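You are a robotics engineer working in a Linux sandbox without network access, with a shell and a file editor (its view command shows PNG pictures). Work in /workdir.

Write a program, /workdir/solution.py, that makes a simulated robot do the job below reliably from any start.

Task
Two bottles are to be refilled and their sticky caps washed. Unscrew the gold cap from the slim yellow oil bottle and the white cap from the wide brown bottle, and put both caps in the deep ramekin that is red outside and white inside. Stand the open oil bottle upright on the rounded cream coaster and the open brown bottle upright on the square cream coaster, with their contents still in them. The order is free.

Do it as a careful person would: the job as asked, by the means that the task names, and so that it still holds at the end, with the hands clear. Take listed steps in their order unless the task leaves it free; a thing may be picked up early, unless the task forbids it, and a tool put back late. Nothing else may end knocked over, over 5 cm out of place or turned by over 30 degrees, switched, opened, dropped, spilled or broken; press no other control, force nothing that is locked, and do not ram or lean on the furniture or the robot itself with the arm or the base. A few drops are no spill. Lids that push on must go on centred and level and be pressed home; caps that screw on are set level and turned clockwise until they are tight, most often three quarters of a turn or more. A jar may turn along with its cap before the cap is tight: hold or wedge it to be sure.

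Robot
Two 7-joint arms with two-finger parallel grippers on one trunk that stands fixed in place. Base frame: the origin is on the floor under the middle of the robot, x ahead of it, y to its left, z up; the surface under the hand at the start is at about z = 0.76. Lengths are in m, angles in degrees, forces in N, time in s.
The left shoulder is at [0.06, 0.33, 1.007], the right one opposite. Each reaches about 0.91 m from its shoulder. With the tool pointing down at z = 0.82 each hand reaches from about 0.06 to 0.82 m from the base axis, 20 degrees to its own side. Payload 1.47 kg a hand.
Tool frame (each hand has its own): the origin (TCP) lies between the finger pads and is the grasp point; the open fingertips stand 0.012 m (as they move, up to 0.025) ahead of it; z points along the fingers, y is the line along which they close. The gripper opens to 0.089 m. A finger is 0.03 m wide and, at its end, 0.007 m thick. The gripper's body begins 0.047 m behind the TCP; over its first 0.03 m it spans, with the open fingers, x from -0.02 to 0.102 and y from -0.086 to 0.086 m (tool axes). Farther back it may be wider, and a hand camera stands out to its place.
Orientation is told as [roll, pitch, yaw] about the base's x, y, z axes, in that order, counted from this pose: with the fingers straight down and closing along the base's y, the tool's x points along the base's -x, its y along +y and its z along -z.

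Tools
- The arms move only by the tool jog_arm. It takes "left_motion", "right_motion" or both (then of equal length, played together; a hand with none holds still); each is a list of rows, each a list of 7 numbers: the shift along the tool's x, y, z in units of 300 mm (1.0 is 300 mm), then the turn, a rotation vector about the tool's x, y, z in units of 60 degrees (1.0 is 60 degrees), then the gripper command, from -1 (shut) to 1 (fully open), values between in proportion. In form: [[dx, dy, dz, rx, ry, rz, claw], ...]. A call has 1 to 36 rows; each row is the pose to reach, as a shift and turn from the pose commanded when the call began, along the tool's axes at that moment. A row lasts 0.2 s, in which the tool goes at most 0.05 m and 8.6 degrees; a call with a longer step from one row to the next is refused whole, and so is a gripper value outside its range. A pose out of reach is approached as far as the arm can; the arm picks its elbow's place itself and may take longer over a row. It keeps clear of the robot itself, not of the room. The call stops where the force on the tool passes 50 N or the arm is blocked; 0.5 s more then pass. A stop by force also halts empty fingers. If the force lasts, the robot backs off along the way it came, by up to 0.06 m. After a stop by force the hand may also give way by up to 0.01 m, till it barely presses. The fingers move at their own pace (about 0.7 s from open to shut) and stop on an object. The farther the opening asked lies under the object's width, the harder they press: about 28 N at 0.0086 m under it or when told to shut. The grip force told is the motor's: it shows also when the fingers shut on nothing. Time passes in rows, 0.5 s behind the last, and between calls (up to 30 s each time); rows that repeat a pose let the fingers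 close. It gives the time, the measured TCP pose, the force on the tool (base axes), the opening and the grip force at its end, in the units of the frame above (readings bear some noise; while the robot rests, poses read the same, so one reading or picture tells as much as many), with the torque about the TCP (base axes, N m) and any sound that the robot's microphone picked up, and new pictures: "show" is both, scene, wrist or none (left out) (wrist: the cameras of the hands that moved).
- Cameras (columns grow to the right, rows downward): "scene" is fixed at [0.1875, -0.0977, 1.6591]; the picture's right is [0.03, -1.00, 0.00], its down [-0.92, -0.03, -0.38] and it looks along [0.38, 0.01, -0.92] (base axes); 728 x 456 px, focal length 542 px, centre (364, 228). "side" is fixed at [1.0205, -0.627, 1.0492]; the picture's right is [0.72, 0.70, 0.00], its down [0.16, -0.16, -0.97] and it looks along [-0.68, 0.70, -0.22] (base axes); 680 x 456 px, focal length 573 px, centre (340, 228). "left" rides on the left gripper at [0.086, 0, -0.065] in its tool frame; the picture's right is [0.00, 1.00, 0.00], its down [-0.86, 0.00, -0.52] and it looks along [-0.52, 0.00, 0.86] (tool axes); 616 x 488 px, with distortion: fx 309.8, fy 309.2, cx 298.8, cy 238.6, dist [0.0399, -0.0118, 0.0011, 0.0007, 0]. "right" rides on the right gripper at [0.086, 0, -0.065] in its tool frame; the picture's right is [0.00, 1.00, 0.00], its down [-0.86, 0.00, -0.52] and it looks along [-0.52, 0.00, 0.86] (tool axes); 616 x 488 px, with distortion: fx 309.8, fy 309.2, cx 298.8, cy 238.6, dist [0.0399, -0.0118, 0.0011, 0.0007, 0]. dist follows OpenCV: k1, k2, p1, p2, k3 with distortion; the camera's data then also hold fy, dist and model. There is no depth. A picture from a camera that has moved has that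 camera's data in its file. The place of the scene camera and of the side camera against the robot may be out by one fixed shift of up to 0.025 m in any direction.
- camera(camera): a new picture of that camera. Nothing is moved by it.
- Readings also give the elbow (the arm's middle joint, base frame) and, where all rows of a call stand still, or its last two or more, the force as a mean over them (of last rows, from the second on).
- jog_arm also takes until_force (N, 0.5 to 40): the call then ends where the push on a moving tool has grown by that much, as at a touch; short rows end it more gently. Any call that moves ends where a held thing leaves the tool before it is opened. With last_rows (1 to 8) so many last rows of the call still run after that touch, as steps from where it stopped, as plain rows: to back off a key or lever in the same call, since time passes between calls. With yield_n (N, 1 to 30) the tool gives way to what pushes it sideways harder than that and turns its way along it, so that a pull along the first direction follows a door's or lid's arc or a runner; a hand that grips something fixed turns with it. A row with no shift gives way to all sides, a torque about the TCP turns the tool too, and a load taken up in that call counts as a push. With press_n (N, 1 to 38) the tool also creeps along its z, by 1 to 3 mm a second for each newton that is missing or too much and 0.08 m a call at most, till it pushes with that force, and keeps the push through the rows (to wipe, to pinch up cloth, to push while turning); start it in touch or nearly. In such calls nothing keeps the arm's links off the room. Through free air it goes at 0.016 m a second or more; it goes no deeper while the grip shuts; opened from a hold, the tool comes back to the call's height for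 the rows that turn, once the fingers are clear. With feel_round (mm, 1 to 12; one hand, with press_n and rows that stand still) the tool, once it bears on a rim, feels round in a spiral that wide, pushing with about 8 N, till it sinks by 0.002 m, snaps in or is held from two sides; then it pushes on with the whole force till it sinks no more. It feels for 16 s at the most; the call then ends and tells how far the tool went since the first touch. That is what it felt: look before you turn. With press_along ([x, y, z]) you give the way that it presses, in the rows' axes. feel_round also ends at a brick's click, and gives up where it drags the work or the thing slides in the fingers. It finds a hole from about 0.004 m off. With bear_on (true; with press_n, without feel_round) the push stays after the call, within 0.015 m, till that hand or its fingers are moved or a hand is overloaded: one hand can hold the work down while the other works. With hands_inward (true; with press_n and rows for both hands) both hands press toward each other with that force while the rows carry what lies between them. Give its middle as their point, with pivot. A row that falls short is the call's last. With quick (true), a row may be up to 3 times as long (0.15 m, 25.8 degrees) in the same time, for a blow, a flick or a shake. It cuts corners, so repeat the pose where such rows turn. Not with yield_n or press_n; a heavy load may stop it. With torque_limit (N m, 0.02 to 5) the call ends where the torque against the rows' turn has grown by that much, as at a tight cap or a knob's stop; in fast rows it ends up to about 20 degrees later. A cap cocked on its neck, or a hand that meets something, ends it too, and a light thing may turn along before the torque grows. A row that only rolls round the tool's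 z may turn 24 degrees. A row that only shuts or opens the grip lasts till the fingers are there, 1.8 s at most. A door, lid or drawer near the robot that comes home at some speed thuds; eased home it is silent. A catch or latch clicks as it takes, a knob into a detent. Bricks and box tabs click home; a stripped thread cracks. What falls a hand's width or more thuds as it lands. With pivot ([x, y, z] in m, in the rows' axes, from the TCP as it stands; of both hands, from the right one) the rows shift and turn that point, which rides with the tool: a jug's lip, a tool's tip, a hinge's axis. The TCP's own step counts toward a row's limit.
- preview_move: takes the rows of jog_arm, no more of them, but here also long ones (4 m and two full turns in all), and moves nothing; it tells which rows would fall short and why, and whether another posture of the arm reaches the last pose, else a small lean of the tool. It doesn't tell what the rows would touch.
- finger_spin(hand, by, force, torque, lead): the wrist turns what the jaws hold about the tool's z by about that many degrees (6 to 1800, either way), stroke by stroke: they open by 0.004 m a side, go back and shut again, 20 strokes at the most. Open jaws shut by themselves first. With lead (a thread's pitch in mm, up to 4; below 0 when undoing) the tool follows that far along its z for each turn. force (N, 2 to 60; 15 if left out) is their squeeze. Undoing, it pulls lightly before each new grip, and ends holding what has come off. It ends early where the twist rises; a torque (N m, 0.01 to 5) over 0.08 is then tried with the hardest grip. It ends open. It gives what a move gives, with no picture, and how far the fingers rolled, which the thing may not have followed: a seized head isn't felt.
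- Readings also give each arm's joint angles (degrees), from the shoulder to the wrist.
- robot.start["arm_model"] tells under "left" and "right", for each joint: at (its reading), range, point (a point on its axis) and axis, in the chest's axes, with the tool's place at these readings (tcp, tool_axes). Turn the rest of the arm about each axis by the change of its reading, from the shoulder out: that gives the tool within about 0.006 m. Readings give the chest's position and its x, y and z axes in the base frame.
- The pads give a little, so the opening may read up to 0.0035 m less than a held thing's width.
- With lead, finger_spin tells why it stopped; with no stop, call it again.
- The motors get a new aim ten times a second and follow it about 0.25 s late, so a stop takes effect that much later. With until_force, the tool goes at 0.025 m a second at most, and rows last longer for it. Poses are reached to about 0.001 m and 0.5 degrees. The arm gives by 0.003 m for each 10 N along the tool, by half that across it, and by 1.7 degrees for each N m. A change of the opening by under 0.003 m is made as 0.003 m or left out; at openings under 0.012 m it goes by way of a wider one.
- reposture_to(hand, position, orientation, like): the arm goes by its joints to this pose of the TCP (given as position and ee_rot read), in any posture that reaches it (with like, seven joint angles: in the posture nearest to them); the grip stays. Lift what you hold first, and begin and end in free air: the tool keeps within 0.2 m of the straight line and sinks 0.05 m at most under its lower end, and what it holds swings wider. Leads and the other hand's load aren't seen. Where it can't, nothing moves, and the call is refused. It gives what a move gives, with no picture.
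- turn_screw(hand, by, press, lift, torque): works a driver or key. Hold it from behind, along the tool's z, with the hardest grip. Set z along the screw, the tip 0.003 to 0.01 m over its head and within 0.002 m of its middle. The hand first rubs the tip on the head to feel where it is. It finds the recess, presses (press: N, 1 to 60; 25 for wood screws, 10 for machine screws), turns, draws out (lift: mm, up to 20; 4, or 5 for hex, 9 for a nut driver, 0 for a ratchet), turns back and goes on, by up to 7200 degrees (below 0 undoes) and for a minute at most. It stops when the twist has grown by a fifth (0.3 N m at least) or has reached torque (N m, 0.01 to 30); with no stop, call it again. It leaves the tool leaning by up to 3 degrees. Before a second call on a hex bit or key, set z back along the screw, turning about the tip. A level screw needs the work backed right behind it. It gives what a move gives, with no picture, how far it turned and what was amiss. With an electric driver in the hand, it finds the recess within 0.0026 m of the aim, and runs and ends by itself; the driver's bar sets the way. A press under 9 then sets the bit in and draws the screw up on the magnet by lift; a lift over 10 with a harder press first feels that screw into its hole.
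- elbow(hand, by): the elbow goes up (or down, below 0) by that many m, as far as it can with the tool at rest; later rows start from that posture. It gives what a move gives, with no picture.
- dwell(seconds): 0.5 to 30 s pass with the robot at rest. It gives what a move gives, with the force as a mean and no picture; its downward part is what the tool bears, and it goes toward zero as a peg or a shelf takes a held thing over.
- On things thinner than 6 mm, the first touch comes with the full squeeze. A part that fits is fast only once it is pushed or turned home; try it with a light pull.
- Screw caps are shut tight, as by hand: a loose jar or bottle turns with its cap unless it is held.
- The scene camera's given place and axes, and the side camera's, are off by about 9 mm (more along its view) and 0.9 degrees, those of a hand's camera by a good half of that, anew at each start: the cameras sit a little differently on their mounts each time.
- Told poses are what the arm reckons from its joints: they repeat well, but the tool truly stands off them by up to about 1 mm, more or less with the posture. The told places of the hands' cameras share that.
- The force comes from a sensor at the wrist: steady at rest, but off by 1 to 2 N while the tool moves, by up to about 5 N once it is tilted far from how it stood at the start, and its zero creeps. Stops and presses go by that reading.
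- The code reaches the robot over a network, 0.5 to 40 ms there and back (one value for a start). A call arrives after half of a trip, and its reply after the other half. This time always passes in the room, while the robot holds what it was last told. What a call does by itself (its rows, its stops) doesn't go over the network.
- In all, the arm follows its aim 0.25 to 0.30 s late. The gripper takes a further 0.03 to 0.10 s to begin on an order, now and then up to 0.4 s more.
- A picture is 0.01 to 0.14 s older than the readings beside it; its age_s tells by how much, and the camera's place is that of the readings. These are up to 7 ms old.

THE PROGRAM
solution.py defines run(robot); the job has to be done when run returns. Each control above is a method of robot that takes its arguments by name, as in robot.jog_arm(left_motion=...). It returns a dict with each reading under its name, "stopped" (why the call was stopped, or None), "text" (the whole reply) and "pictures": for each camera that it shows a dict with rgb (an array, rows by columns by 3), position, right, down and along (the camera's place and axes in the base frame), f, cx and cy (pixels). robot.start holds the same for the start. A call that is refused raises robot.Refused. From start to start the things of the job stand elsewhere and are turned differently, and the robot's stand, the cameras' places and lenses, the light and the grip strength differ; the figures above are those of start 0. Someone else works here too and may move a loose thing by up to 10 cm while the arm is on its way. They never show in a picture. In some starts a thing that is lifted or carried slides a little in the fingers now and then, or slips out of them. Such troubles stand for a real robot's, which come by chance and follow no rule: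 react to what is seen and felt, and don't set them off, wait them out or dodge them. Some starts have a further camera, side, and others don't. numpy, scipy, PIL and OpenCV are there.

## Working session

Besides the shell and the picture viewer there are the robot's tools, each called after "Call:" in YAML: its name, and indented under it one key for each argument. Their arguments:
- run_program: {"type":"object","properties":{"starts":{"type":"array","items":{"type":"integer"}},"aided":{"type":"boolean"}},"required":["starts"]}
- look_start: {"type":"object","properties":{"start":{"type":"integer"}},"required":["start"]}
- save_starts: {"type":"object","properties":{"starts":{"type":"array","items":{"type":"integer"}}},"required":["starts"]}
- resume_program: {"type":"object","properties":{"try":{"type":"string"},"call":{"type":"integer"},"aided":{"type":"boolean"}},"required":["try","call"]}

Start 0 reads:
clock: 0.0
left_position: [0.4274, 0.177, 1.0532]
left_ee_rot: [0.0, 0.1, 0.1]
left_ft_force: [0.0, 0.0, 0.0]
left_wrist_torque: [0.0, 0.0, 0.0]
left_width: 0.0887
left_gripper_force: 0.0
left_joint angles: [39.3, -16.3, -14.5, 118.9, -4.1, 77.0, -153.6]
left_elbow: [0.0432, 0.361, 1.303]
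right_position: [0.4752, -0.2454, 1.017]
right_ee_rot: [-0.1, 0.0, 0.0]
right_ft_force: [0.0, 0.0, 0.0]
right_wrist_torque: [0.0, 0.0, 0.0]
right_width: 0.0887
right_gripper_force: 0.0
right_joint angles: [91.6, -32.7, -65.3, 118.1, -30.1, 78.7, -143.2]
right_elbow: [0.111, -0.469, 1.2649]
chest position: [-0.0001, -0.0001, 1.0071]
chest axes: [[1.0, -0.0002, 0.0], [0.0002, 1.0, 0.0], [0.0, 0.0, 1.0]]
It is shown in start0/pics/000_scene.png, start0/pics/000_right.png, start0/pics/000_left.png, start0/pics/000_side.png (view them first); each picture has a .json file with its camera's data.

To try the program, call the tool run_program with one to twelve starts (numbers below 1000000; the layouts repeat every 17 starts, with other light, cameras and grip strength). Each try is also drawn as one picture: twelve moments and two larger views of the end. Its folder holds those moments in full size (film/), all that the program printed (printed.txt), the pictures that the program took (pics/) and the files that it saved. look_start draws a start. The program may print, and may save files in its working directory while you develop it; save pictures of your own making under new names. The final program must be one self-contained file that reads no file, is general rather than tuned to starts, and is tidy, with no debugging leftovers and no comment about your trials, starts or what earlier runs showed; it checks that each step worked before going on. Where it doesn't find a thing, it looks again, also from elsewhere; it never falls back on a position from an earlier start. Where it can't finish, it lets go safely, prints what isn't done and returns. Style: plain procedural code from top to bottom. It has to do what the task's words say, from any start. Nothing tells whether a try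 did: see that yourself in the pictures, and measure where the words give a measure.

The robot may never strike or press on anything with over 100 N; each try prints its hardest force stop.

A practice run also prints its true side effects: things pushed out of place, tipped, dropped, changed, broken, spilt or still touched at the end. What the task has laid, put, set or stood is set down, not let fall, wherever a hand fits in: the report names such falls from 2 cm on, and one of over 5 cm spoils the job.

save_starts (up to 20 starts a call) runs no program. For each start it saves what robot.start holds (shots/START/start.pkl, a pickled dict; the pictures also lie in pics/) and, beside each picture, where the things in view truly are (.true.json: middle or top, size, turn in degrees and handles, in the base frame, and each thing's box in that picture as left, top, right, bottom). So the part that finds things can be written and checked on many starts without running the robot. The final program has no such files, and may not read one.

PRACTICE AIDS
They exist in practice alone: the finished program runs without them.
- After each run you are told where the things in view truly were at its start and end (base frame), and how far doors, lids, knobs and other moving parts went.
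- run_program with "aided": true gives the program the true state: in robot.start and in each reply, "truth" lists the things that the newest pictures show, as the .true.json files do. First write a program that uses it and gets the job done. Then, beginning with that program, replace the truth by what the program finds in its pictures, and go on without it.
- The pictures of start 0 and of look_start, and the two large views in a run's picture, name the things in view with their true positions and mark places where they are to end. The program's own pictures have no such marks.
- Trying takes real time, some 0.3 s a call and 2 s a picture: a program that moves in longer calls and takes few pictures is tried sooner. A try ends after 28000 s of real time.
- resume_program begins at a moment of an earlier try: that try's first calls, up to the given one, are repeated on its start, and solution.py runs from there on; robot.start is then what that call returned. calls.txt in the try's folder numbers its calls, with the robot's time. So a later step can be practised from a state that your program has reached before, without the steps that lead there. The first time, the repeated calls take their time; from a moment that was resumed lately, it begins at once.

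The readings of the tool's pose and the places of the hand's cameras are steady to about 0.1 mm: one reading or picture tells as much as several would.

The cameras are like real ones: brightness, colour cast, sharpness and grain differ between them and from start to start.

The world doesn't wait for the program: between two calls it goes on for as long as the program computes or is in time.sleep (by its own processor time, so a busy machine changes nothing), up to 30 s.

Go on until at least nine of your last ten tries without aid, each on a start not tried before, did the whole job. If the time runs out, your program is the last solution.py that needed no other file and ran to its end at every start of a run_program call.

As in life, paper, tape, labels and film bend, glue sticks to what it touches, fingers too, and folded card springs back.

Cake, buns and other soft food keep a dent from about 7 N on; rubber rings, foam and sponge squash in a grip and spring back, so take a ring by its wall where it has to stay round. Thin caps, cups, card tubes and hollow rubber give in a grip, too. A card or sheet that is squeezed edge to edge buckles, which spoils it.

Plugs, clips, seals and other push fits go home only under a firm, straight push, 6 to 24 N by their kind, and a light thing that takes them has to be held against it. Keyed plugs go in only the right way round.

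```bash
cd /workdir; ls -laR . | head -50; cat start0/pics/*.json; nproc; free -g; python3 -V; python3 -c "import cv2, scipy, numpy; print(cv2.__version__, scipy.__version__, numpy.__version__)"; pip list 2>/dev/null
```

```text
.:
total 16
drwxr-xr-x  4 agent agent 4096 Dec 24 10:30 .
drwxr-xr-x 22 root  root  4096 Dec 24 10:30 ..
drwxr-xr-x  2 agent agent 4096 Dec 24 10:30 pics
drwxr-xr-x  3 agent agent 4096 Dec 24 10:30 start0

./pics:
total 8
drwxr-xr-x 2 agent agent 4096 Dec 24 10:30 .
drwxr-xr-x 4 agent agent 4096 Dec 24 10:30 ..

./start0:
total 12
drwxr-xr-x 3 agent agent 4096 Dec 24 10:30 .
drwxr-xr-x 4 agent agent 4096 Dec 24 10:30 ..
drwxr-xr-x 2 agent agent 4096 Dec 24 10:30 pics

./start0/pics:
total 2052
drwxr-xr-x 2 agent agent   4096 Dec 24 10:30 .
drwxr-xr-x 3 agent agent   4096 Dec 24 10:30 ..
-rw-r--r-- 1 agent agent    269 Jan  1  1970 000_left.json
-rw-r--r-- 1 agent agent 488236 Jan  1  1970 000_left.png
-rw-r--r-- 1 agent agent    275 Jan  1  1970 000_right.json
-rw-r--r-- 1 agent agent 520757 Jan  1  1970 000_right.png
-rw-r--r-- 1 agent agent    199 Jan  1  1970 000_scene.json
-rw-r--r-- 1 agent agent 552403 Jan  1  1970 000_scene.png
-rw-r--r-- 1 agent agent    196 Jan  1  1970 000_side.json
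-rw-r--r-- 1 agent agent 505662 Jan  1  1970 000_side.png
{"position": [0.3405, 0.1765, 1.1182], "right": [-0.002, 1.0, 0.001], "down": [0.857, 0.0012, 0.5153], "along": [0.5153, 0.0019, -0.857], "f": 309.8, "cx": 298.8, "cy": 238.6, "fy": 309.2, "dist": [0.0399, -0.0118, 0.0011, 0.0007, 0], "model": "radial", "age_s": 0.045}{"position": [0.3885, -0.2453, 1.0817], "right": [-0.0009, 1.0, -0.0008], "down": [0.8563, 0.0012, 0.5165], "along": [0.5165, -0.0003, -0.8563], "f": 309.8, "cx": 298.8, "cy": 238.6, "fy": 309.2, "dist": [0.0399, -0.0118, 0.0011, 0.0007, 0], "model": "radial", "age_s": 0.04}{"position": [0.1875, -0.0977, 1.6591], "right": [0.0331, -0.9995, 0.0], "down": [-0.9227, -0.0306, -0.3843], "along": [0.3841, 0.0127, -0.9232], "f": 541.9, "cx": 364.0, "cy": 228.0, "age_s": 0.042}{"position": [1.0205, -0.627, 1.0492], "right": [0.7163, 0.6977, 0.0], "down": [0.1569, -0.1611, -0.9744], "along": [-0.6799, 0.698, -0.2249], "f": 573.3, "cx": 340.0, "cy": 228.0, "age_s": 0.049}2
               total        used        free      shared  buff/cache   available
Mem:               3           0           3           0           0           3
Swap:              0           0           0
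Python 3.13.15
4.12.0 1.16.1 2.3.5
```

View /workdir/start0/pics/000_scene.png

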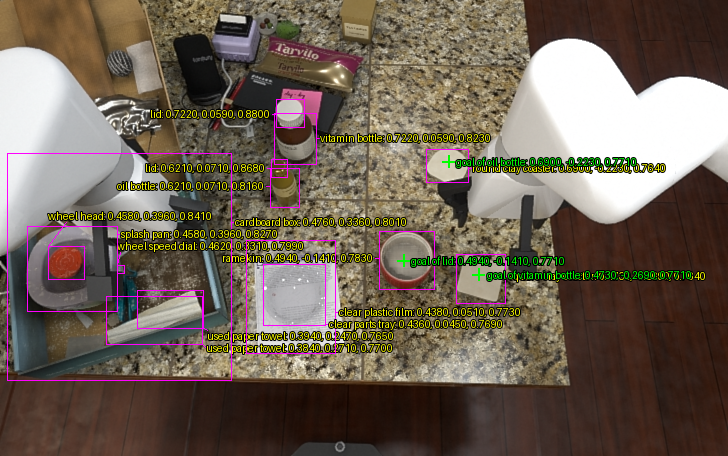

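View /workdir/start0/pics/000_right.png

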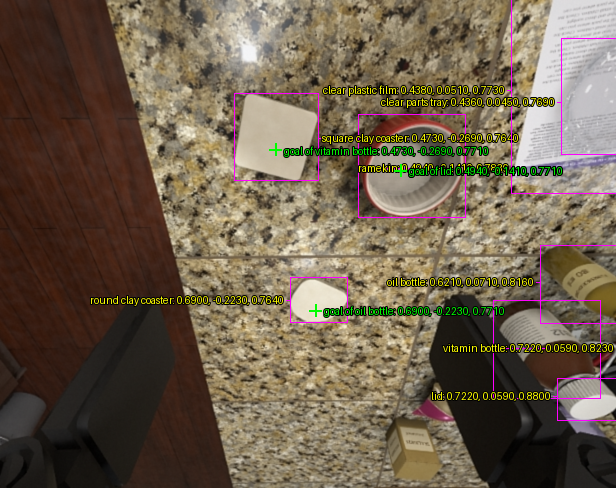

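View /workdir/start0/pics/000_left.png

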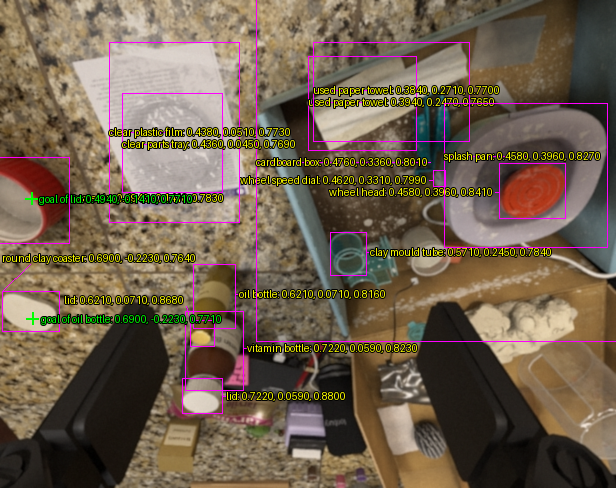

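View /workdir/start0/pics/000_side.png

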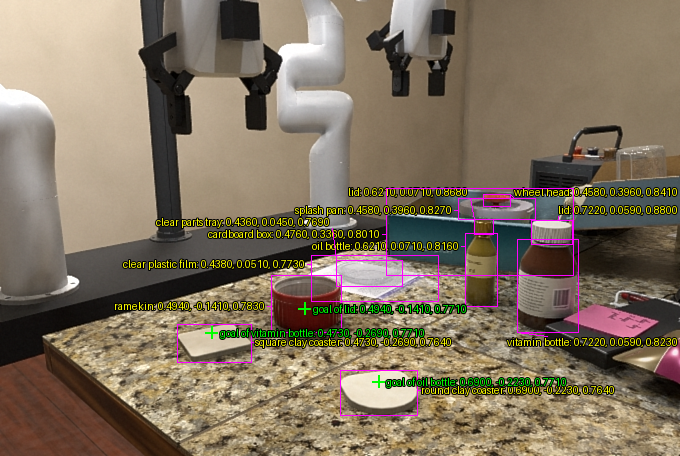

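Call:
save_starts:
  starts: [0,1,2,3,4,5,6,7,8,9,10,11,12,13,14,15,16]

```text
shots/0: start.pkl, pics/000_scene.true.json, pics/000_right.true.json, pics/000_left.true.json, pics/000_side.true.json
shots/1: start.pkl, pics/000_scene.true.json, pics/000_right.true.json, pics/000_left.true.json, pics/000_side.true.json
shots/2: start.pkl, pics/000_scene.true.json, pics/000_right.true.json, pics/000_left.true.json, pics/000_side.true.json
shots/3: start.pkl, pics/000_scene.true.json, pics/000_right.true.json, pics/000_left.true.json, pics/000_side.true.json
shots/4: start.pkl, pics/000_scene.true.json, pics/000_right.true.json, pics/000_left.true.json, pics/000_side.true.json
shots/5: start.pkl, pics/000_scene.true.json, pics/000_right.true.json, pics/000_left.true.json, pics/000_side.true.json
shots/6: start.pkl, pics/000_scene.true.json, pics/000_right.true.json, pics/000_left.true.json, pics/000_side.true.json
shots/7: start.pkl, pics/000_scene.true.json, pics/000_right.true.json, pics/000_left.true.json, pics/000_side.true.json
shots/8: start.pkl, pics/000_scene.true.json, pics/000_right.true.json, pics/000_left.true.json, pics/000_side.true.json
shots/9: start.pkl, pics/000_scene.true.json, pics/000_right.true.json, pics/000_left.true.json, pics/000_side.true.json
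shots/10: start.pkl, pics/000_scene.true.json, pics/000_right.true.json, pics/000_left.true.json, pics/000_side.true.json
shots/11: start.pkl, pics/000_scene.true.json, pics/000_right.true.json, pics/000_left.true.json, pics/000_side.true.json
shots/12: start.pkl, pics/000_scene.true.json, pics/000_right.true.json, pics/000_left.true.json, pics/000_side.true.json
shots/13: start.pkl, pics/000_scene.true.json, pics/000_right.true.json, pics/000_left.true.json, pics/000_side.true.json
shots/14: start.pkl, pics/000_scene.true.json, pics/000_right.true.json, pics/000_left.true.json, pics/000_side.true.json
shots/15: start.pkl, pics/000_scene.true.json, pics/000_right.true.json, pics/000_left.true.json, pics/000_side.true.json
shots/16: start.pkl, pics/000_scene.true.json, pics/000_right.true.json, pics/000_left.true.json, pics/000_side.true.json
```

```bash
cd /workdir; ls -R shots/0 shots/1; cat shots/0/pics/000_scene.true.json; echo; python3 -c "
import pickle
d=pickle.load(open('shots/0/start.pkl','rb'))
for k,v in d.items():
    if k=='pictures':
        for c,p in v.items(): print(c,{a:(b if a!='rgb' else b.shape) for a,b in p.items()})
    else: print(k,repr(v))
"
```

```text
shots/0:
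pics
start.pkl

shots/0/pics:
000_left.json
000_left.png
000_left.true.json
000_right.json
000_right.png
000_right.true.json
000_scene.json
000_scene.png
000_scene.true.json
000_side.json
000_side.png
000_side.true.json

shots/1:
pics
start.pkl

shots/1/pics:
000_left.json
000_left.png
000_left.true.json
000_right.json
000_right.png
000_right.true.json
000_scene.json
000_scene.png
000_scene.true.json
000_side.json
000_side.png
000_side.true.json
{"time_s": 0.0, "things": [{"name": "oil bottle", "centre": [0.621, 0.071, 0.816], "size": [0.04, 0.04, 0.113], "yaw": -26.0, "tilt": 0, "foot_top_z": [0.76, 0.873], "box": [270, 168, 299, 207]}, {"name": "lid", "centre": [0.621, 0.071, 0.868], "size": [0.024, 0.024, 0.016], "yaw": -26.0, "tilt": 0, "foot_top_z": [0.86, 0.876], "box": [271, 159, 287, 177]}, {"name": "ramekin", "centre": [0.494, -0.141, 0.783], "size": [0.09, 0.088, 0.046], "yaw": -24.0, "tilt": 0, "foot_top_z": [0.76, 0.806], "box": [379, 231, 434, 289]}, {"name": "vitamin bottle", "centre": [0.722, 0.059, 0.823], "size": [0.067, 0.067, 0.126], "yaw": -96.0, "tilt": 0, "foot_top_z": [0.76, 0.886], "box": [274, 113, 316, 164]}, {"name": "lid", "centre": [0.722, 0.059, 0.88], "size": [0.045, 0.045, 0.019], "yaw": -96.0, "tilt": 0, "foot_top_z": [0.87, 0.889], "box": [276, 99, 304, 127]}, {"name": "round clay coaster", "centre": [0.69, -0.223, 0.764], "size": [0.07, 0.07, 0.008], "yaw": -30.0, "tilt": 0, "foot_top_z": [0.76, 0.768], "box": [426, 149, 468, 182]}, {"name": "square clay coaster", "centre": [0.473, -0.269, 0.764], "size": [0.07, 0.07, 0.008], "yaw": 164.0, "tilt": 0, "foot_top_z": [0.76, 0.768], "box": [456, 254, 505, 303]}, {"name": "used paper towel", "centre": [0.394, 0.247, 0.765], "corners": [[0.442, 0.216, 0.763], [0.397, 0.304, 0.764], [0.346, 0.277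, 0.763], [0.392, 0.19, 0.765]], "top_z": 0.767, "own_corners": [[0.346, 0.277, 0.763], [0.392, 0.19, 0.765], [0.442, 0.216, 0.763], [0.397, 0.304, 0.764]], "lies_open": 1.0, "box": [137, 290, 203, 328]}, {"name": "wheel speed dial", "centre": [0.462, 0.331, 0.799], "handles": [[0.462, 0.329, 0.799]], "moves": "turns", "axis": [-0.07, 1.0, 0.0], "pivot": [0.462, 0.334, 0.799], "now": 0.0, "shut_open": [0.0, 180.0], "box": [117, 265, 124, 273]}, {"name": "used paper towel", "centre": [0.384, 0.271, 0.77], "corners": [[0.429, 0.209, 0.771], [0.367, 0.347, 0.771], [0.34, 0.333, 0.769], [0.402, 0.195, 0.768]], "top_z": 0.774, "own_corners": [[0.34, 0.333, 0.769], [0.402, 0.195, 0.768], [0.429, 0.209, 0.771], [0.367, 0.347, 0.771]], "lies_open": 0.9, "box": [106, 296, 202, 344]}, {"name": "wheel head", "centre": [0.458, 0.396, 0.841], "size": [0.052, 0.052, 0.017], "yaw": -90.0, "tilt": 0, "foot_top_z": [0.832, 0.85], "box": [48, 246, 84, 279]}, {"name": "clear plastic film", "centre": [0.438, 0.051, 0.773], "corners": [[0.536, 0.098, 0.76], [0.354, 0.121, 0.76], [0.341, 0.001, 0.76], [0.522, -0.019, 0.76]], "top_z": 0.78, "own_corners": [[0.354, 0.121, 0.76], [0.341, 0.001, 0.76], [0.522, -0.019, 0.76], [0.536, 0.098, 0.76]], "lies_open": 0.99, "box": [246, 240, 335, 353]}, {"name": "cardboard box", "centre": [0.476, 0.336, 0.801], "size": [0.305, 0.297, 0.082], "yaw": -71.0, "tilt": 0, "foot_top_z": [0.76, 0.842], "box": [7, 153, 231, 380]}, {"name": "clay mould tube", "centre": [0.571, 0.245, 0.784], "size": [0.043, 0.042, 0.042], "yaw": -90.0, "tilt": 0, "foot_top_z": [0.763, 0.805]}, {"name": "clear parts tray", "centre": [0.436, 0.045, 0.769], "size": [0.104, 0.101, 0.017], "yaw": -90.0, "tilt": 0, "foot_top_z": [0.76, 0.777], "box": [263, 264, 325, 325]}, {"name": "splash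 pan", "centre": [0.458, 0.396, 0.827], "size": [0.135, 0.14, 0.017], "yaw": -79.0, "tilt": 0, "foot_top_z": [0.818, 0.835], "box": [27, 226, 117, 311]}]}
stopped None
text 'clock: 0.0\nleft_position: [0.4274, 0.177, 1.0532]\nleft_ee_rot: [0.0, 0.1, 0.1]\nleft_ft_force: [0.0, 0.0, 0.0]\nleft_wrist_torque: [0.0, 0.0, 0.0]\nleft_width: 0.0887\nleft_gripper_force: 0.0\nleft_joint angles: [39.3, -16.3, -14.5, 118.9, -4.1, 77.0, -153.6]\nleft_elbow: [0.0432, 0.361, 1.303]\nright_position: [0.4752, -0.2454, 1.017]\nright_ee_rot: [-0.1, 0.0, 0.0]\nright_ft_force: [0.0, 0.0, 0.0]\nright_wrist_torque: [0.0, 0.0, 0.0]\nright_width: 0.0887\nright_gripper_force: 0.0\nright_joint angles: [91.6, -32.7, -65.3, 118.1, -30.1, 78.7, -143.2]\nright_elbow: [0.111, -0.469, 1.2649]\nchest position: [-0.0001, -0.0001, 1.0071]\nchest axes: [[1.0, -0.0002, 0.0], [0.0002, 1.0, 0.0], [0.0, 0.0, 1.0]]'
clock 0.0
left_position [0.4274, 0.177, 1.0532]
left_ee_rot [0.0, 0.1, 0.1]
left_ft_force [0.0, 0.0, 0.0]
left_wrist_torque [0.0, 0.0, 0.0]
left_width 0.0887
left_gripper_force 0.0
left_joint angles [39.3, -16.3, -14.5, 118.9, -4.1, 77.0, -153.6]
left_elbow [0.0432, 0.361, 1.303]
right_position [0.4752, -0.2454, 1.017]
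right_ee_rot [-0.1, 0.0, 0.0]
right_ft_force [0.0, 0.0, 0.0]
right_wrist_torque [0.0, 0.0, 0.0]
right_width 0.0887
right_gripper_force 0.0
right_joint angles [91.6, -32.7, -65.3, 118.1, -30.1, 78.7, -143.2]
right_elbow [0.111, -0.469, 1.2649]
chest position [-0.0001, -0.0001, 1.0071]
chest axes [[1.0, -0.0002, 0.0], [0.0002, 1.0, 0.0], [0.0, 0.0, 1.0]]
scene {'position': array([ 0.1875, -0.0977,  1.6591]), 'right': array([ 0.0331, -0.9995,  0.    ]), 'down': array([-0.9227, -0.0306, -0.3843]), 'along': array([ 0.3841,  0.0127, -0.9232]), 'f': 541.9, 'cx': 364.0, 'cy': 228.0, 'age_s': 0.042, 'rgb': (456, 728, 3)}
right {'position': array([ 0.3885, -0.2453,  1.0817]), 'right': array([-9.e-04,  1.e+00, -8.e-04]), 'down': array([0.8563, 0.0012, 0.5165]), 'along': array([ 5.165e-01, -3.000e-04, -8.563e-01]), 'f': 309.8, 'cx': 298.8, 'cy': 238.6, 'fy': 309.2, 'dist': array([ 0.0399, -0.0118,  0.0011,  0.0007,  0.    ]), 'model': 'radial', 'age_s': 0.04, 'rgb': (488, 616, 3)}
left {'position': array([0.3405, 0.1765, 1.1182]), 'right': array([-0.002,  1.   ,  0.001]), 'down': array([0.857 , 0.0012, 0.5153]), 'along': array([ 0.5153,  0.0019, -0.857 ]), 'f': 309.8, 'cx': 298.8, 'cy': 238.6, 'fy': 309.2, 'dist': array([ 0.0399, -0.0118,  0.0011,  0.0007,  0.    ]), 'model': 'radial', 'age_s': 0.045, 'rgb': (488, 616, 3)}
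side {'position': array([ 1.0205, -0.627 ,  1.0492]), 'right': array([0.7163, 0.6977, 0.    ]), 'down': array([ 0.1569, -0.1611, -0.9744]), 'along': array([-0.6799,  0.698 , -0.2249]), 'f': 573.3, 'cx': 340.0, 'cy': 228.0, 'age_s': 0.049, 'rgb': (456, 680, 3)}
arm_model {'left': {'at': [39.29, -16.28, -14.46, 118.91, -4.11, 77.0, -153.6], 'range': [[-175.0, 175.0], [-116.0, 118.0], [-175.0, 175.0], [-3.0, 181.0], [-175.0, 175.0], [-95.0, 178.0], [-175.0, 175.0]], 'point': [[0.06, 0.33, 0.0], [0.06, 0.33, 0.0], [-0.0036, 0.382, 0.2812], [0.0425, 0.3613, 0.2955], [0.3596, 0.2105, 0.2932], [0.3596, 0.2105, 0.2932], [0.4276, 0.1769, 0.1961]], 'axis': [[0.0, 0.0, -1.0], [0.6333, 0.7739, 0.0], [0.217, -0.1776, -0.9599], [0.4278, 0.9012, -0.07], [-0.873, 0.432, 0.2264], [0.4435, 0.8963, -0.0002], [0.0014, -0.0005, 1.0]], 'slides': [False, False, False, False, False, False, False], 'tcp': [0.4274, 0.177, 0.0463], 'tool_axes': [[-1.0, -0.0013, 0.0014], [-0.0013, 1.0, 0.0005], [-0.0014, 0.0005, -1.0]]}, 'right': {'at': [91.6, -32.72, -65.27, 118.06, -30.11, 78.73, -143.25], 'range': [[-175.0, 175.0], [-116.0, 118.0], [-175.0, 175.0], [-3.0, 181.0], [-175.0, 175.0], [-95.0, 178.0], [-175.0, 175.0]], 'point': [[0.06, -0.33, 0.0], [0.06, -0.33, 0.0], [0.0644, -0.4883, 0.2465], [0.1116, -0.4685, 0.2584], [0.4144, -0.2907, 0.2569], [0.4144, -0.2907, 0.2569], [0.4752, -0.2453, 0.1599]], 'axis': [[0.0, 0.0, 1.0], [-0.9996, -0.0279, 0.0], [0.0151, -0.5404, 0.8413], [-0.4395, 0.7521, 0.491], [0.7854, 0.5871, -0.1962], [-0.5989, 0.8009, -0.001], [0.0, -0.0012, -1.0]], 'slides': [False, False, False, False, False, False, False], 'tcp': [0.4752, -0.2455, 0.0101], 'tool_axes': [[-1.0, -0.0006, 0.0], [-0.0006, 1.0, -0.0012], [0.0, -0.0012, -1.0]]}}
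```

```bash
cd /workdir; mkdir -p dev view; cat > dev/summ.py <<'E'
import pickle, json, glob, numpy as np, sys
from PIL import Image
S=[int(a) for a in sys.argv[1:]] or range(17)
for s in S:
    d=pickle.load(open(f'shots/{s}/start.pkl','rb'))
    T={}
    for f in glob.glob(f'shots/{s}/pics/*.true.json'):
        for t in json.load(open(f))['things']:
            T[(t['name'],tuple(t['centre']))]=t
    print('==',s,d['left_position'],d['right_position'],d['chest position'],list(d['pictures']), d['pictures']['scene']['position'],d['pictures']['scene']['f'])
    for (n,c),t in T.items():
        if n in('oil bottle','vitamin bottle','lid','ramekin') or 'coaster' in n:
            print('   ',n,c,t.get('size'),t.get('yaw'),t.get('foot_top_z'))
    print('    other:',[(n,c[:2]) for (n,c) in T if not(n in('oil bottle','vitamin bottle','lid','ramekin') or 'coaster' in n)])
E
python3 dev/summ.py
```

```text
== 0 [0.4274, 0.177, 1.0532] [0.4752, -0.2454, 1.017] [-0.0001, -0.0001, 1.0071] ['scene', 'right', 'left', 'side'] [ 0.1875 -0.0977  1.6591] 541.9
    oil bottle (0.621, 0.071, 0.816) [0.04, 0.04, 0.113] -26.0 [0.76, 0.873]
    lid (0.621, 0.071, 0.868) [0.024, 0.024, 0.016] -26.0 [0.86, 0.876]
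    ramekin (0.494, -0.141, 0.783) [0.09, 0.088, 0.046] -24.0 [0.76, 0.806]
    vitamin bottle (0.722, 0.059, 0.823) [0.067, 0.067, 0.126] -96.0 [0.76, 0.886]
    lid (0.722, 0.059, 0.88) [0.045, 0.045, 0.019] -96.0 [0.87, 0.889]
    round clay coaster (0.69, -0.223, 0.764) [0.07, 0.07, 0.008] -30.0 [0.76, 0.768]
    square clay coaster (0.473, -0.269, 0.764) [0.07, 0.07, 0.008] 164.0 [0.76, 0.768]
    other: [('used paper towel', (0.394, 0.247)), ('wheel speed dial', (0.462, 0.331)), ('used paper towel', (0.384, 0.271)), ('wheel head', (0.458, 0.396)), ('clear plastic film', (0.438, 0.051)), ('cardboard box', (0.476, 0.336)), ('clay mould tube', (0.571, 0.245)), ('clear parts tray', (0.436, 0.045)), ('splash pan', (0.458, 0.396))]
== 1 [0.4033, 0.2276, 1.0927] [0.3691, -0.1309, 1.1017] [0.0, -0.0, 1.007] ['scene', 'right', 'left', 'side'] [0.5559 0.2809 1.678 ] 626.4
    oil bottle (0.579, 0.08, 0.816) [0.04, 0.04, 0.113] -102.0 [0.76, 0.873]
    lid (0.579, 0.08, 0.868) [0.024, 0.024, 0.016] -102.0 [0.86, 0.876]
    ramekin (0.55, -0.055, 0.783) [0.09, 0.088, 0.046] -70.0 [0.76, 0.806]
    vitamin bottle (0.672, 0.059, 0.823) [0.067, 0.067, 0.126] -96.0 [0.76, 0.886]
    lid (0.672, 0.059, 0.88) [0.045, 0.045, 0.019] -96.0 [0.87, 0.889]
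    round clay coaster (0.405, -0.075, 0.764) [0.07, 0.07, 0.008] -80.0 [0.76, 0.768]
    square clay coaster (0.742, -0.216, 0.764) [0.07, 0.07, 0.008] 54.0 [0.76, 0.768]
    other: [('wheel head', (0.408, 0.396)), ('wheel speed dial', (0.412, 0.331)), ('splash pan', (0.408, 0.396)), ('cardboard box', (0.426, 0.336)), ('clay press cap', (0.596, 0.333)), ('clay mould tube', (0.521, 0.245)), ('torn foil strip', (0.594, 0.312)), ('used paper towel', (0.334, 0.271)), ('used paper towel', (0.344, 0.247))]
== 2 [0.4398, 0.1449, 1.0593] [0.3955, -0.2404, 1.0849] [0.0001, -0.0001, 1.0071] ['scene', 'right', 'left', 'side'] [ 0.569  -0.2231  1.7078] 461.9
    oil bottle (0.566, 0.084, 0.816) [0.04, 0.04, 0.113] -26.0 [0.76, 0.873]
    lid (0.566, 0.084, 0.868) [0.024, 0.024, 0.016] -26.0 [0.86, 0.876]
    ramekin (0.329, -0.117, 0.783) [0.09, 0.088, 0.046] 74.0 [0.76, 0.806]
    vitamin bottle (0.689, -0.153, 0.823) [0.067, 0.067, 0.126] -168.0 [0.76, 0.886]
    lid (0.689, -0.153, 0.88) [0.045, 0.045, 0.019] -168.0 [0.87, 0.889]
    round clay coaster (0.443, -0.339, 0.764) [0.07, 0.07, 0.008] -137.0 [0.76, 0.768]
    square clay coaster (0.728, -0.272, 0.764) [0.07, 0.07, 0.008] -5.0 [0.76, 0.768]
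    other: [('clay mould tube', (0.521, 0.245)), ('clear plastic film', (0.388, 0.051)), ('clear parts tray', (0.386, 0.045)), ('torn foil strip', (0.594, 0.312)), ('wheel speed dial', (0.412, 0.331)), ('instruction leaflet', (0.377, 0.039)), ('clay press cap', (0.596, 0.333)), ('used paper towel', (0.344, 0.247)), ('clay press', (0.538, 0.271))]
== 3 [0.3465, 0.1815, 1.1166] [0.3774, -0.105, 1.1219] [0.0, 0.0, 1.007] ['scene', 'right', 'left', 'side'] [ 0.6307 -0.3784  1.6758] 454.5
    oil bottle (0.64, 0.12, 0.816) [0.04, 0.04, 0.113] -90.0 [0.76, 0.873]
    lid (0.64, 0.12, 0.868) [0.024, 0.024, 0.016] -90.0 [0.86, 0.876]
    ramekin (0.65, 0.007, 0.783) [0.09, 0.088, 0.046] -14.0 [0.76, 0.806]
    vitamin bottle (0.772, 0.059, 0.823) [0.067, 0.067, 0.126] -96.0 [0.76, 0.886]
    lid (0.772, 0.059, 0.88) [0.045, 0.045, 0.019] -96.0 [0.87, 0.889]
    round clay coaster (0.767, -0.168, 0.764) [0.07, 0.07, 0.008] 88.0 [0.76, 0.768]
    square clay coaster (0.724, -0.274, 0.764) [0.07, 0.07, 0.008] -42.0 [0.76, 0.768]
    other: [('used paper towel', (0.434, 0.271)), ('used paper towel', (0.444, 0.247)), ('wheel head', (0.508, 0.396)), ('wheel speed dial', (0.512, 0.331)), ('clear plastic film', (0.488, 0.051)), ('vase shaping guide', (0.466, 0.317)), ('splash pan', (0.508, 0.396)), ('clear parts tray', (0.486, 0.045)), ('instruction leaflet', (0.477, 0.039))]
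== 4 [0.4281, 0.1754, 1.0517] [0.3714, -0.1244, 1.1163] [-0.0001, 0.0001, 1.0069] ['scene', 'right', 'left', 'side'] [ 0.7767 -0.2856  1.6369] 506.3
    oil bottle (0.609, 0.128, 0.816) [0.04, 0.04, 0.113] 25.0 [0.76, 0.873]
    lid (0.609, 0.128, 0.868) [0.024, 0.024, 0.016] 25.0 [0.86, 0.876]
    ramekin (0.618, -0.007, 0.783) [0.09, 0.088, 0.046] -74.0 [0.76, 0.806]
    vitamin bottle (0.722, 0.109, 0.823) [0.067, 0.067, 0.126] -96.0 [0.76, 0.886]
    lid (0.722, 0.109, 0.88) [0.045, 0.045, 0.019] -96.0 [0.87, 0.889]
    round clay coaster (0.74, -0.135, 0.764) [0.07, 0.07, 0.008] -86.0 [0.76, 0.768]
    square clay coaster (0.574, -0.304, 0.764) [0.07, 0.07, 0.008] -6.0 [0.76, 0.768]
    other: [('clear plastic film', (0.438, 0.101)), ('clear parts tray', (0.436, 0.095)), ('instruction leaflet', (0.427, 0.089)), ('used paper towel', (0.394, 0.297)), ('used paper towel', (0.385, 0.321)), ('clay mould tube', (0.571, 0.295)), ('wheel speed dial', (0.462, 0.381)), ('cardboard box', (0.476, 0.386)), ('wheel head', (0.458, 0.446))]
== 5 [0.3779, 0.1028, 1.0652] [0.425, -0.2778, 1.1275] [0.0001, -0.0, 1.007] ['scene', 'right', 'left', 'side'] [ 0.7673 -0.191   1.6931] 476.7
    oil bottle (0.582, 0.002, 0.816) [0.04, 0.04, 0.113] 165.0 [0.76, 0.873]
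    lid (0.582, 0.002, 0.868) [0.024, 0.024, 0.016] 165.0 [0.86, 0.876]
    ramekin (0.615, -0.225, 0.783) [0.09, 0.088, 0.046] 55.0 [0.76, 0.806]
    vitamin bottle (0.671, 0.022, 0.823) [0.067, 0.067, 0.126] 166.0 [0.76, 0.886]
    lid (0.671, 0.022, 0.88) [0.045, 0.045, 0.019] 166.0 [0.87, 0.889]
    round clay coaster (0.455, -0.193, 0.764) [0.07, 0.07, 0.008] 128.0 [0.76, 0.768]
    square clay coaster (0.756, -0.277, 0.764) [0.07, 0.07, 0.008] -135.0 [0.76, 0.768]
    other: [('used paper towel', (0.394, 0.197)), ('clear plastic film', (0.438, 0.001)), ('used paper towel', (0.384, 0.221)), ('clear parts tray', (0.436, -0.005)), ('instruction leaflet', (0.427, -0.011)), ('wheel speed dial', (0.462, 0.281)), ('wheel head', (0.458, 0.346)), ('vase shaping guide', (0.416, 0.267)), ('cardboard box', (0.476, 0.286))]
== 6 [0.3661, 0.1392, 1.0838] [0.3358, -0.2019, 1.1159] [0.0001, -0.0002, 1.0069] ['scene', 'right', 'left', 'side'] [ 0.6225 -0.0576  1.7462] 626.4
    oil bottle (0.51, 0.058, 0.816) [0.04, 0.04, 0.113] 5.0 [0.76, 0.873]
    lid (0.51, 0.058, 0.868) [0.024, 0.024, 0.016] 5.0 [0.86, 0.876]
    ramekin (0.579, -0.103, 0.783) [0.09, 0.088, 0.046] -4.0 [0.76, 0.806]
    vitamin bottle (0.672, 0.009, 0.823) [0.067, 0.067, 0.126] -96.0 [0.76, 0.886]
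    lid (0.672, 0.009, 0.88) [0.045, 0.045, 0.019] -96.0 [0.87, 0.889]
    round clay coaster (0.337, -0.202, 0.764) [0.07, 0.07, 0.008] -43.0 [0.76, 0.768]
    square clay coaster (0.747, -0.287, 0.764) [0.07, 0.07, 0.008] -159.0 [0.76, 0.768]
    other: [('wheel head', (0.408, 0.346)), ('wheel speed dial', (0.412, 0.281)), ('used paper towel', (0.344, 0.197)), ('used paper towel', (0.334, 0.221)), ('splash pan', (0.408, 0.346)), ('cardboard box', (0.426, 0.286)), ('vase shaping guide', (0.366, 0.267)), ('clear plastic film', (0.388, 0.001)), ('clay mould tube', (0.521, 0.195))]
== 7 [0.3575, 0.1597, 1.1017] [0.3983, -0.235, 1.0662] [-0.0002, -0.0001, 1.007] ['scene', 'right', 'left', 'side'] [ 0.6128 -0.4103  1.6998] 485.6
    oil bottle (0.663, 0.096, 0.816) [0.04, 0.04, 0.113] -174.0 [0.76, 0.873]
    lid (0.663, 0.096, 0.868) [0.024, 0.024, 0.016] -174.0 [0.86, 0.876]
    ramekin (0.779, -0.107, 0.783) [0.09, 0.088, 0.046] 43.0 [0.76, 0.806]
    vitamin bottle (0.636, 0.003, 0.823) [0.067, 0.067, 0.126] -57.0 [0.76, 0.886]
    lid (0.636, 0.003, 0.88) [0.045, 0.045, 0.019] -57.0 [0.87, 0.889]
    round clay coaster (0.457, -0.352, 0.764) [0.07, 0.07, 0.008] -174.0 [0.76, 0.768]
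    square clay coaster (0.737, -0.298, 0.764) [0.07, 0.07, 0.008] 180.0 [0.76, 0.768]
    other: [('used paper towel', (0.444, 0.247)), ('used paper towel', (0.434, 0.271)), ('clear plastic film', (0.488, 0.051)), ('clear parts tray', (0.486, 0.045)), ('wheel head', (0.508, 0.396)), ('wheel speed dial', (0.512, 0.331)), ('instruction leaflet', (0.477, 0.039)), ('vase shaping guide', (0.466, 0.317)), ('splash pan', (0.508, 0.396))]
== 8 [0.4318, 0.1674, 1.0741] [0.4254, -0.1824, 1.0301] [0.0, -0.0, 1.0071] ['scene', 'right', 'left', 'side'] [ 0.722  -0.2696  2.0948] 605.2
    oil bottle (0.544, 0.096, 0.816) [0.04, 0.04, 0.113] -1.0 [0.76, 0.873]
    lid (0.544, 0.096, 0.868) [0.024, 0.024, 0.016] -1.0 [0.86, 0.876]
    ramekin (0.444, -0.118, 0.783) [0.09, 0.088, 0.046] -116.0 [0.76, 0.806]
    vitamin bottle (0.672, 0.059, 0.823) [0.067, 0.067, 0.126] -96.0 [0.76, 0.886]
    lid (0.672, 0.059, 0.88) [0.045, 0.045, 0.019] -96.0 [0.87, 0.889]
    round clay coaster (0.319, -0.272, 0.764) [0.07, 0.07, 0.008] 76.0 [0.76, 0.768]
    square clay coaster (0.769, -0.3, 0.764) [0.07, 0.07, 0.008] 41.0 [0.76, 0.768]
    other: [('clay mould tube', (0.521, 0.245)), ('torn foil strip', (0.594, 0.312)), ('wheel speed dial', (0.412, 0.331)), ('wheel head', (0.408, 0.396)), ('clear plastic film', (0.388, 0.051)), ('clay press cap', (0.596, 0.333)), ('cardboard box', (0.426, 0.336)), ('used paper towel', (0.344, 0.247)), ('clear parts tray', (0.386, 0.045))]
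== 9 [0.4088, 0.2165, 1.0348] [0.4353, -0.1553, 1.0454] [-0.0002, 0.0001, 1.007] ['scene', 'right', 'left', 'side'] [ 0.6091 -0.3055  1.6726] 576.5
    oil bottle (0.593, 0.088, 0.816) [0.04, 0.04, 0.113] 78.0 [0.76, 0.873]
    lid (0.593, 0.088, 0.868) [0.024, 0.024, 0.016] 78.0 [0.86, 0.876]
    ramekin (0.662, -0.053, 0.783) [0.09, 0.088, 0.046] 76.0 [0.76, 0.806]
    vitamin bottle (0.722, 0.059, 0.823) [0.067, 0.067, 0.126] -96.0 [0.76, 0.886]
    lid (0.722, 0.059, 0.88) [0.045, 0.045, 0.019] -96.0 [0.87, 0.889]
    round clay coaster (0.496, -0.085, 0.764) [0.07, 0.07, 0.008] 110.0 [0.76, 0.768]
    square clay coaster (0.696, -0.244, 0.764) [0.07, 0.07, 0.008] -130.0 [0.76, 0.768]
    other: [('wheel head', (0.458, 0.396)), ('wheel speed dial', (0.462, 0.331)), ('used paper towel', (0.384, 0.271)), ('used paper towel', (0.394, 0.247)), ('splash pan', (0.458, 0.396)), ('cardboard box', (0.476, 0.336)), ('vase shaping guide', (0.416, 0.317)), ('bowl shaping guide', (0.431, 0.331)), ('clay mould tube', (0.571, 0.245))]
== 10 [0.4308, 0.1675, 1.074] [0.4201, -0.1947, 1.0469] [0.0001, 0.0, 1.0071] ['scene', 'right', 'left', 'side'] [ 0.5615 -0.3863  1.6506] 487.8
    oil bottle (0.569, 0.055, 0.816) [0.04, 0.04, 0.113] -157.0 [0.76, 0.873]
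    lid (0.569, 0.055, 0.868) [0.024, 0.024, 0.016] -157.0 [0.86, 0.876]
    ramekin (0.607, -0.164, 0.783) [0.09, 0.088, 0.046] 96.0 [0.76, 0.806]
    vitamin bottle (0.722, 0.059, 0.823) [0.067, 0.067, 0.126] -96.0 [0.76, 0.886]
    lid (0.722, 0.059, 0.88) [0.045, 0.045, 0.019] -96.0 [0.87, 0.889]
    round clay coaster (0.425, -0.211, 0.764) [0.07, 0.07, 0.008] 50.0 [0.76, 0.768]
    square clay coaster (0.529, -0.355, 0.764) [0.07, 0.07, 0.008] -157.0 [0.76, 0.768]
    other: [('used paper towel', (0.394, 0.247)), ('wheel speed dial', (0.462, 0.331)), ('clear plastic film', (0.438, 0.051)), ('wheel head', (0.458, 0.396)), ('used paper towel', (0.384, 0.271)), ('clay mould tube', (0.571, 0.245)), ('clear parts tray', (0.436, 0.045)), ('cardboard box', (0.476, 0.336)), ('splash pan', (0.458, 0.396))]
== 11 [0.3798, 0.0947, 1.1227] [0.4287, -0.175, 1.075] [0.0001, -0.0, 1.0069] ['scene', 'right', 'left', 'side'] [ 0.5734 -0.2335  1.7042] 565.0
    oil bottle (0.622, -0.003, 0.816) [0.04, 0.04, 0.113] 68.0 [0.76, 0.873]
    lid (0.622, -0.003, 0.868) [0.024, 0.024, 0.016] 68.0 [0.86, 0.876]
    ramekin (0.686, -0.099, 0.783) [0.09, 0.088, 0.046] -173.0 [0.76, 0.806]
    vitamin bottle (0.715, 0.026, 0.823) [0.067, 0.067, 0.126] -170.0 [0.76, 0.886]
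    lid (0.715, 0.026, 0.88) [0.045, 0.045, 0.019] -170.0 [0.87, 0.889]
    round clay coaster (0.416, -0.185, 0.764) [0.07, 0.07, 0.008] -115.0 [0.76, 0.768]
    square clay coaster (0.555, -0.383, 0.764) [0.07, 0.07, 0.008] -130.0 [0.76, 0.768]
    other: [('clear plastic film', (0.488, 0.001)), ('clear parts tray', (0.486, -0.005)), ('instruction leaflet', (0.477, -0.011)), ('used paper towel', (0.444, 0.197)), ('used paper towel', (0.434, 0.221)), ('wheel head', (0.508, 0.346)), ('wheel speed dial', (0.512, 0.281)), ('vase shaping guide', (0.466, 0.267)), ('wheel spindle', (0.508, 0.346))]
== 12 [0.4419, 0.1372, 1.0416] [0.4399, -0.232, 1.079] [-0.0, 0.0001, 1.007] ['scene', 'right', 'left', 'side'] [ 0.7701 -0.5116  1.9633] 626.4
    oil bottle (0.594, 0.078, 0.816) [0.04, 0.04, 0.113] -83.0 [0.76, 0.873]
    lid (0.594, 0.078, 0.868) [0.024, 0.024, 0.016] -83.0 [0.86, 0.876]
    ramekin (0.526, -0.125, 0.783) [0.09, 0.088, 0.046] 3.0 [0.76, 0.806]
    vitamin bottle (0.686, 0.081, 0.823) [0.067, 0.067, 0.126] 85.0 [0.76, 0.886]
    lid (0.686, 0.081, 0.88) [0.045, 0.045, 0.019] 85.0 [0.87, 0.889]
    round clay coaster (0.607, -0.297, 0.764) [0.07, 0.07, 0.008] 82.0 [0.76, 0.768]
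    square clay coaster (0.789, -0.247, 0.764) [0.07, 0.07, 0.008] 7.0 [0.76, 0.768]
    other: [('clear plastic film', (0.438, 0.051)), ('clear parts tray', (0.436, 0.045)), ('instruction leaflet', (0.427, 0.039)), ('used paper towel', (0.394, 0.247)), ('clay mould tube', (0.571, 0.245)), ('used paper towel', (0.384, 0.271)), ('wheel speed dial', (0.462, 0.331)), ('cardboard box', (0.476, 0.336)), ('wheel head', (0.458, 0.396))]
== 13 [0.3652, 0.1418, 1.0811] [0.4222, -0.1891, 1.0511] [0.0, 0.0, 1.0071] ['scene', 'right', 'left', 'side'] [ 0.7003 -0.3598  1.6328] 520.3
    oil bottle (0.587, 0.117, 0.816) [0.04, 0.04, 0.113] 74.0 [0.76, 0.873]
    lid (0.587, 0.117, 0.868) [0.024, 0.024, 0.016] 74.0 [0.86, 0.876]
    ramekin (0.525, -0.022, 0.783) [0.09, 0.088, 0.046] 171.0 [0.76, 0.806]
    vitamin bottle (0.733, -0.065, 0.823) [0.067, 0.067, 0.126] -170.0 [0.76, 0.886]
    lid (0.733, -0.065, 0.88) [0.045, 0.045, 0.019] -170.0 [0.87, 0.889]
    round clay coaster (0.484, -0.295, 0.764) [0.07, 0.07, 0.008] -87.0 [0.76, 0.768]
    square clay coaster (0.627, -0.17, 0.764) [0.07, 0.07, 0.008] 28.0 [0.76, 0.768]
    other: [('clear plastic film', (0.438, 0.101)), ('clear parts tray', (0.436, 0.095)), ('instruction leaflet', (0.427, 0.089)), ('used paper towel', (0.394, 0.297)), ('used paper towel', (0.385, 0.321)), ('wheel speed dial', (0.462, 0.381)), ('vase shaping guide', (0.416, 0.367)), ('clay mould tube', (0.571, 0.295)), ('cardboard box', (0.476, 0.386))]
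== 14 [0.4069, 0.2195, 1.044] [0.4439, -0.1282, 1.053] [-0.0, 0.0, 1.007] ['scene', 'right', 'left', 'side'] [0.5209 0.1144 1.7115] 626.4
    oil bottle (0.519, 0.203, 0.816) [0.04, 0.04, 0.113] -91.0 [0.76, 0.873]
    lid (0.519, 0.203, 0.868) [0.024, 0.024, 0.016] -91.0 [0.86, 0.876]
    ramekin (0.528, 0.114, 0.783) [0.09, 0.088, 0.046] 95.0 [0.76, 0.806]
    vitamin bottle (0.671, -0.038, 0.823) [0.067, 0.067, 0.126] -110.0 [0.76, 0.886]
    lid (0.671, -0.038, 0.88) [0.045, 0.045, 0.019] -110.0 [0.87, 0.889]
    round clay coaster (0.313, -0.158, 0.764) [0.07, 0.07, 0.008] 158.0 [0.76, 0.768]
    square clay coaster (0.671, -0.169, 0.764) [0.07, 0.07, 0.008] -143.0 [0.76, 0.768]
    other: [('clear plastic film', (0.338, 0.151)), ('clay mould tube', (0.471, 0.345)), ('clear parts tray', (0.336, 0.145)), ('instruction leaflet', (0.327, 0.139)), ('torn foil strip', (0.544, 0.412)), ('clay press cap', (0.546, 0.433)), ('clay press', (0.488, 0.371)), ('used paper towel', (0.294, 0.347)), ('wheel speed dial', (0.362, 0.431))]
== 15 [0.4122, 0.209, 1.0386] [0.3755, -0.1104, 1.0676] [0.0, -0.0, 1.0072] ['scene', 'right', 'left', 'side'] [ 0.7339 -0.2235  1.737 ] 445.4
    oil bottle (0.582, 0.097, 0.816) [0.04, 0.04, 0.113] -85.0 [0.76, 0.873]
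    lid (0.582, 0.097, 0.868) [0.024, 0.024, 0.016] -85.0 [0.86, 0.876]
    ramekin (0.646, -0.044, 0.783) [0.09, 0.088, 0.046] 145.0 [0.76, 0.806]
    vitamin bottle (0.698, 0.082, 0.823) [0.067, 0.067, 0.126] -86.0 [0.76, 0.886]
    lid (0.698, 0.082, 0.88) [0.045, 0.045, 0.019] -86.0 [0.87, 0.889]
    round clay coaster (0.366, -0.25, 0.764) [0.07, 0.07, 0.008] -36.0 [0.76, 0.768]
    square clay coaster (0.808, -0.257, 0.764) [0.07, 0.07, 0.008] -149.0 [0.76, 0.768]
    other: [('wheel head', (0.458, 0.396)), ('wheel speed dial', (0.462, 0.331)), ('used paper towel', (0.394, 0.247)), ('used paper towel', (0.384, 0.271)), ('cardboard box', (0.476, 0.336)), ('splash pan', (0.458, 0.396)), ('vase shaping guide', (0.416, 0.317)), ('bowl shaping guide', (0.431, 0.331)), ('clay mould tube', (0.571, 0.245))]
== 16 [0.3634, 0.147, 1.0842] [0.3544, -0.1664, 1.0949] [0.0001, -0.0001, 1.007] ['scene', 'right', 'left', 'side'] [ 0.7146 -0.2092  1.7156] 460.5
    oil bottle (0.578, 0.063, 0.816) [0.04, 0.04, 0.113] 96.0 [0.76, 0.873]
    lid (0.578, 0.063, 0.868) [0.024, 0.024, 0.016] 96.0 [0.86, 0.876]
    ramekin (0.596, -0.063, 0.783) [0.09, 0.088, 0.046] 84.0 [0.76, 0.806]
    vitamin bottle (0.698, -0.004, 0.823) [0.067, 0.067, 0.126] 90.0 [0.76, 0.886]
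    lid (0.698, -0.004, 0.88) [0.045, 0.045, 0.019] 90.0 [0.87, 0.889]
    round clay coaster (0.401, -0.122, 0.764) [0.07, 0.07, 0.008] -100.0 [0.76, 0.768]
    square clay coaster (0.738, -0.311, 0.764) [0.07, 0.07, 0.008] -113.0 [0.76, 0.768]
    other: [('clear plastic film', (0.438, 0.051)), ('used paper towel', (0.394, 0.247)), ('used paper towel', (0.384, 0.271)), ('clear parts tray', (0.436, 0.045)), ('instruction leaflet', (0.427, 0.039)), ('wheel speed dial', (0.462, 0.331)), ('wheel head', (0.458, 0.396)), ('vase shaping guide', (0.416, 0.317)), ('cardboard box', (0.476, 0.336))]
```

```bash
cd /workdir; cat > dev/mont.py <<'E'
import pickle, numpy as np, sys, cv2
from PIL import Image
def mont(ims, cols):
    h=max(i.shape[0] for i in ims); w=max(i.shape[1] for i in ims)
    rows=(len(ims)+cols-1)//cols
    M=np.zeros((rows*h,cols*w,3),np.uint8)
    for k,i in enumerate(ims):
        M[k//cols*h:k//cols*h+i.shape[0],k%cols*w:k%cols*w+i.shape[1]]=i
    return M
if __name__=='__main__':
    for g,S in enumerate([range(0,6),range(6,12),range(12,17)]):
        ims=[]
        for s in S:
            d=pickle.load(open(f'shots/{s}/start.pkl','rb'))
            im=d['pictures']['scene']['rgb'].copy()
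            cv2.putText(im,str(s),(10,30),0,1,(0,255,0),2)
            ims.append(im)
        Image.fromarray(mont(ims,2)).save(f'view/scene{g}.png')
E
python3 dev/mont.py
```

```text
(no output)
```

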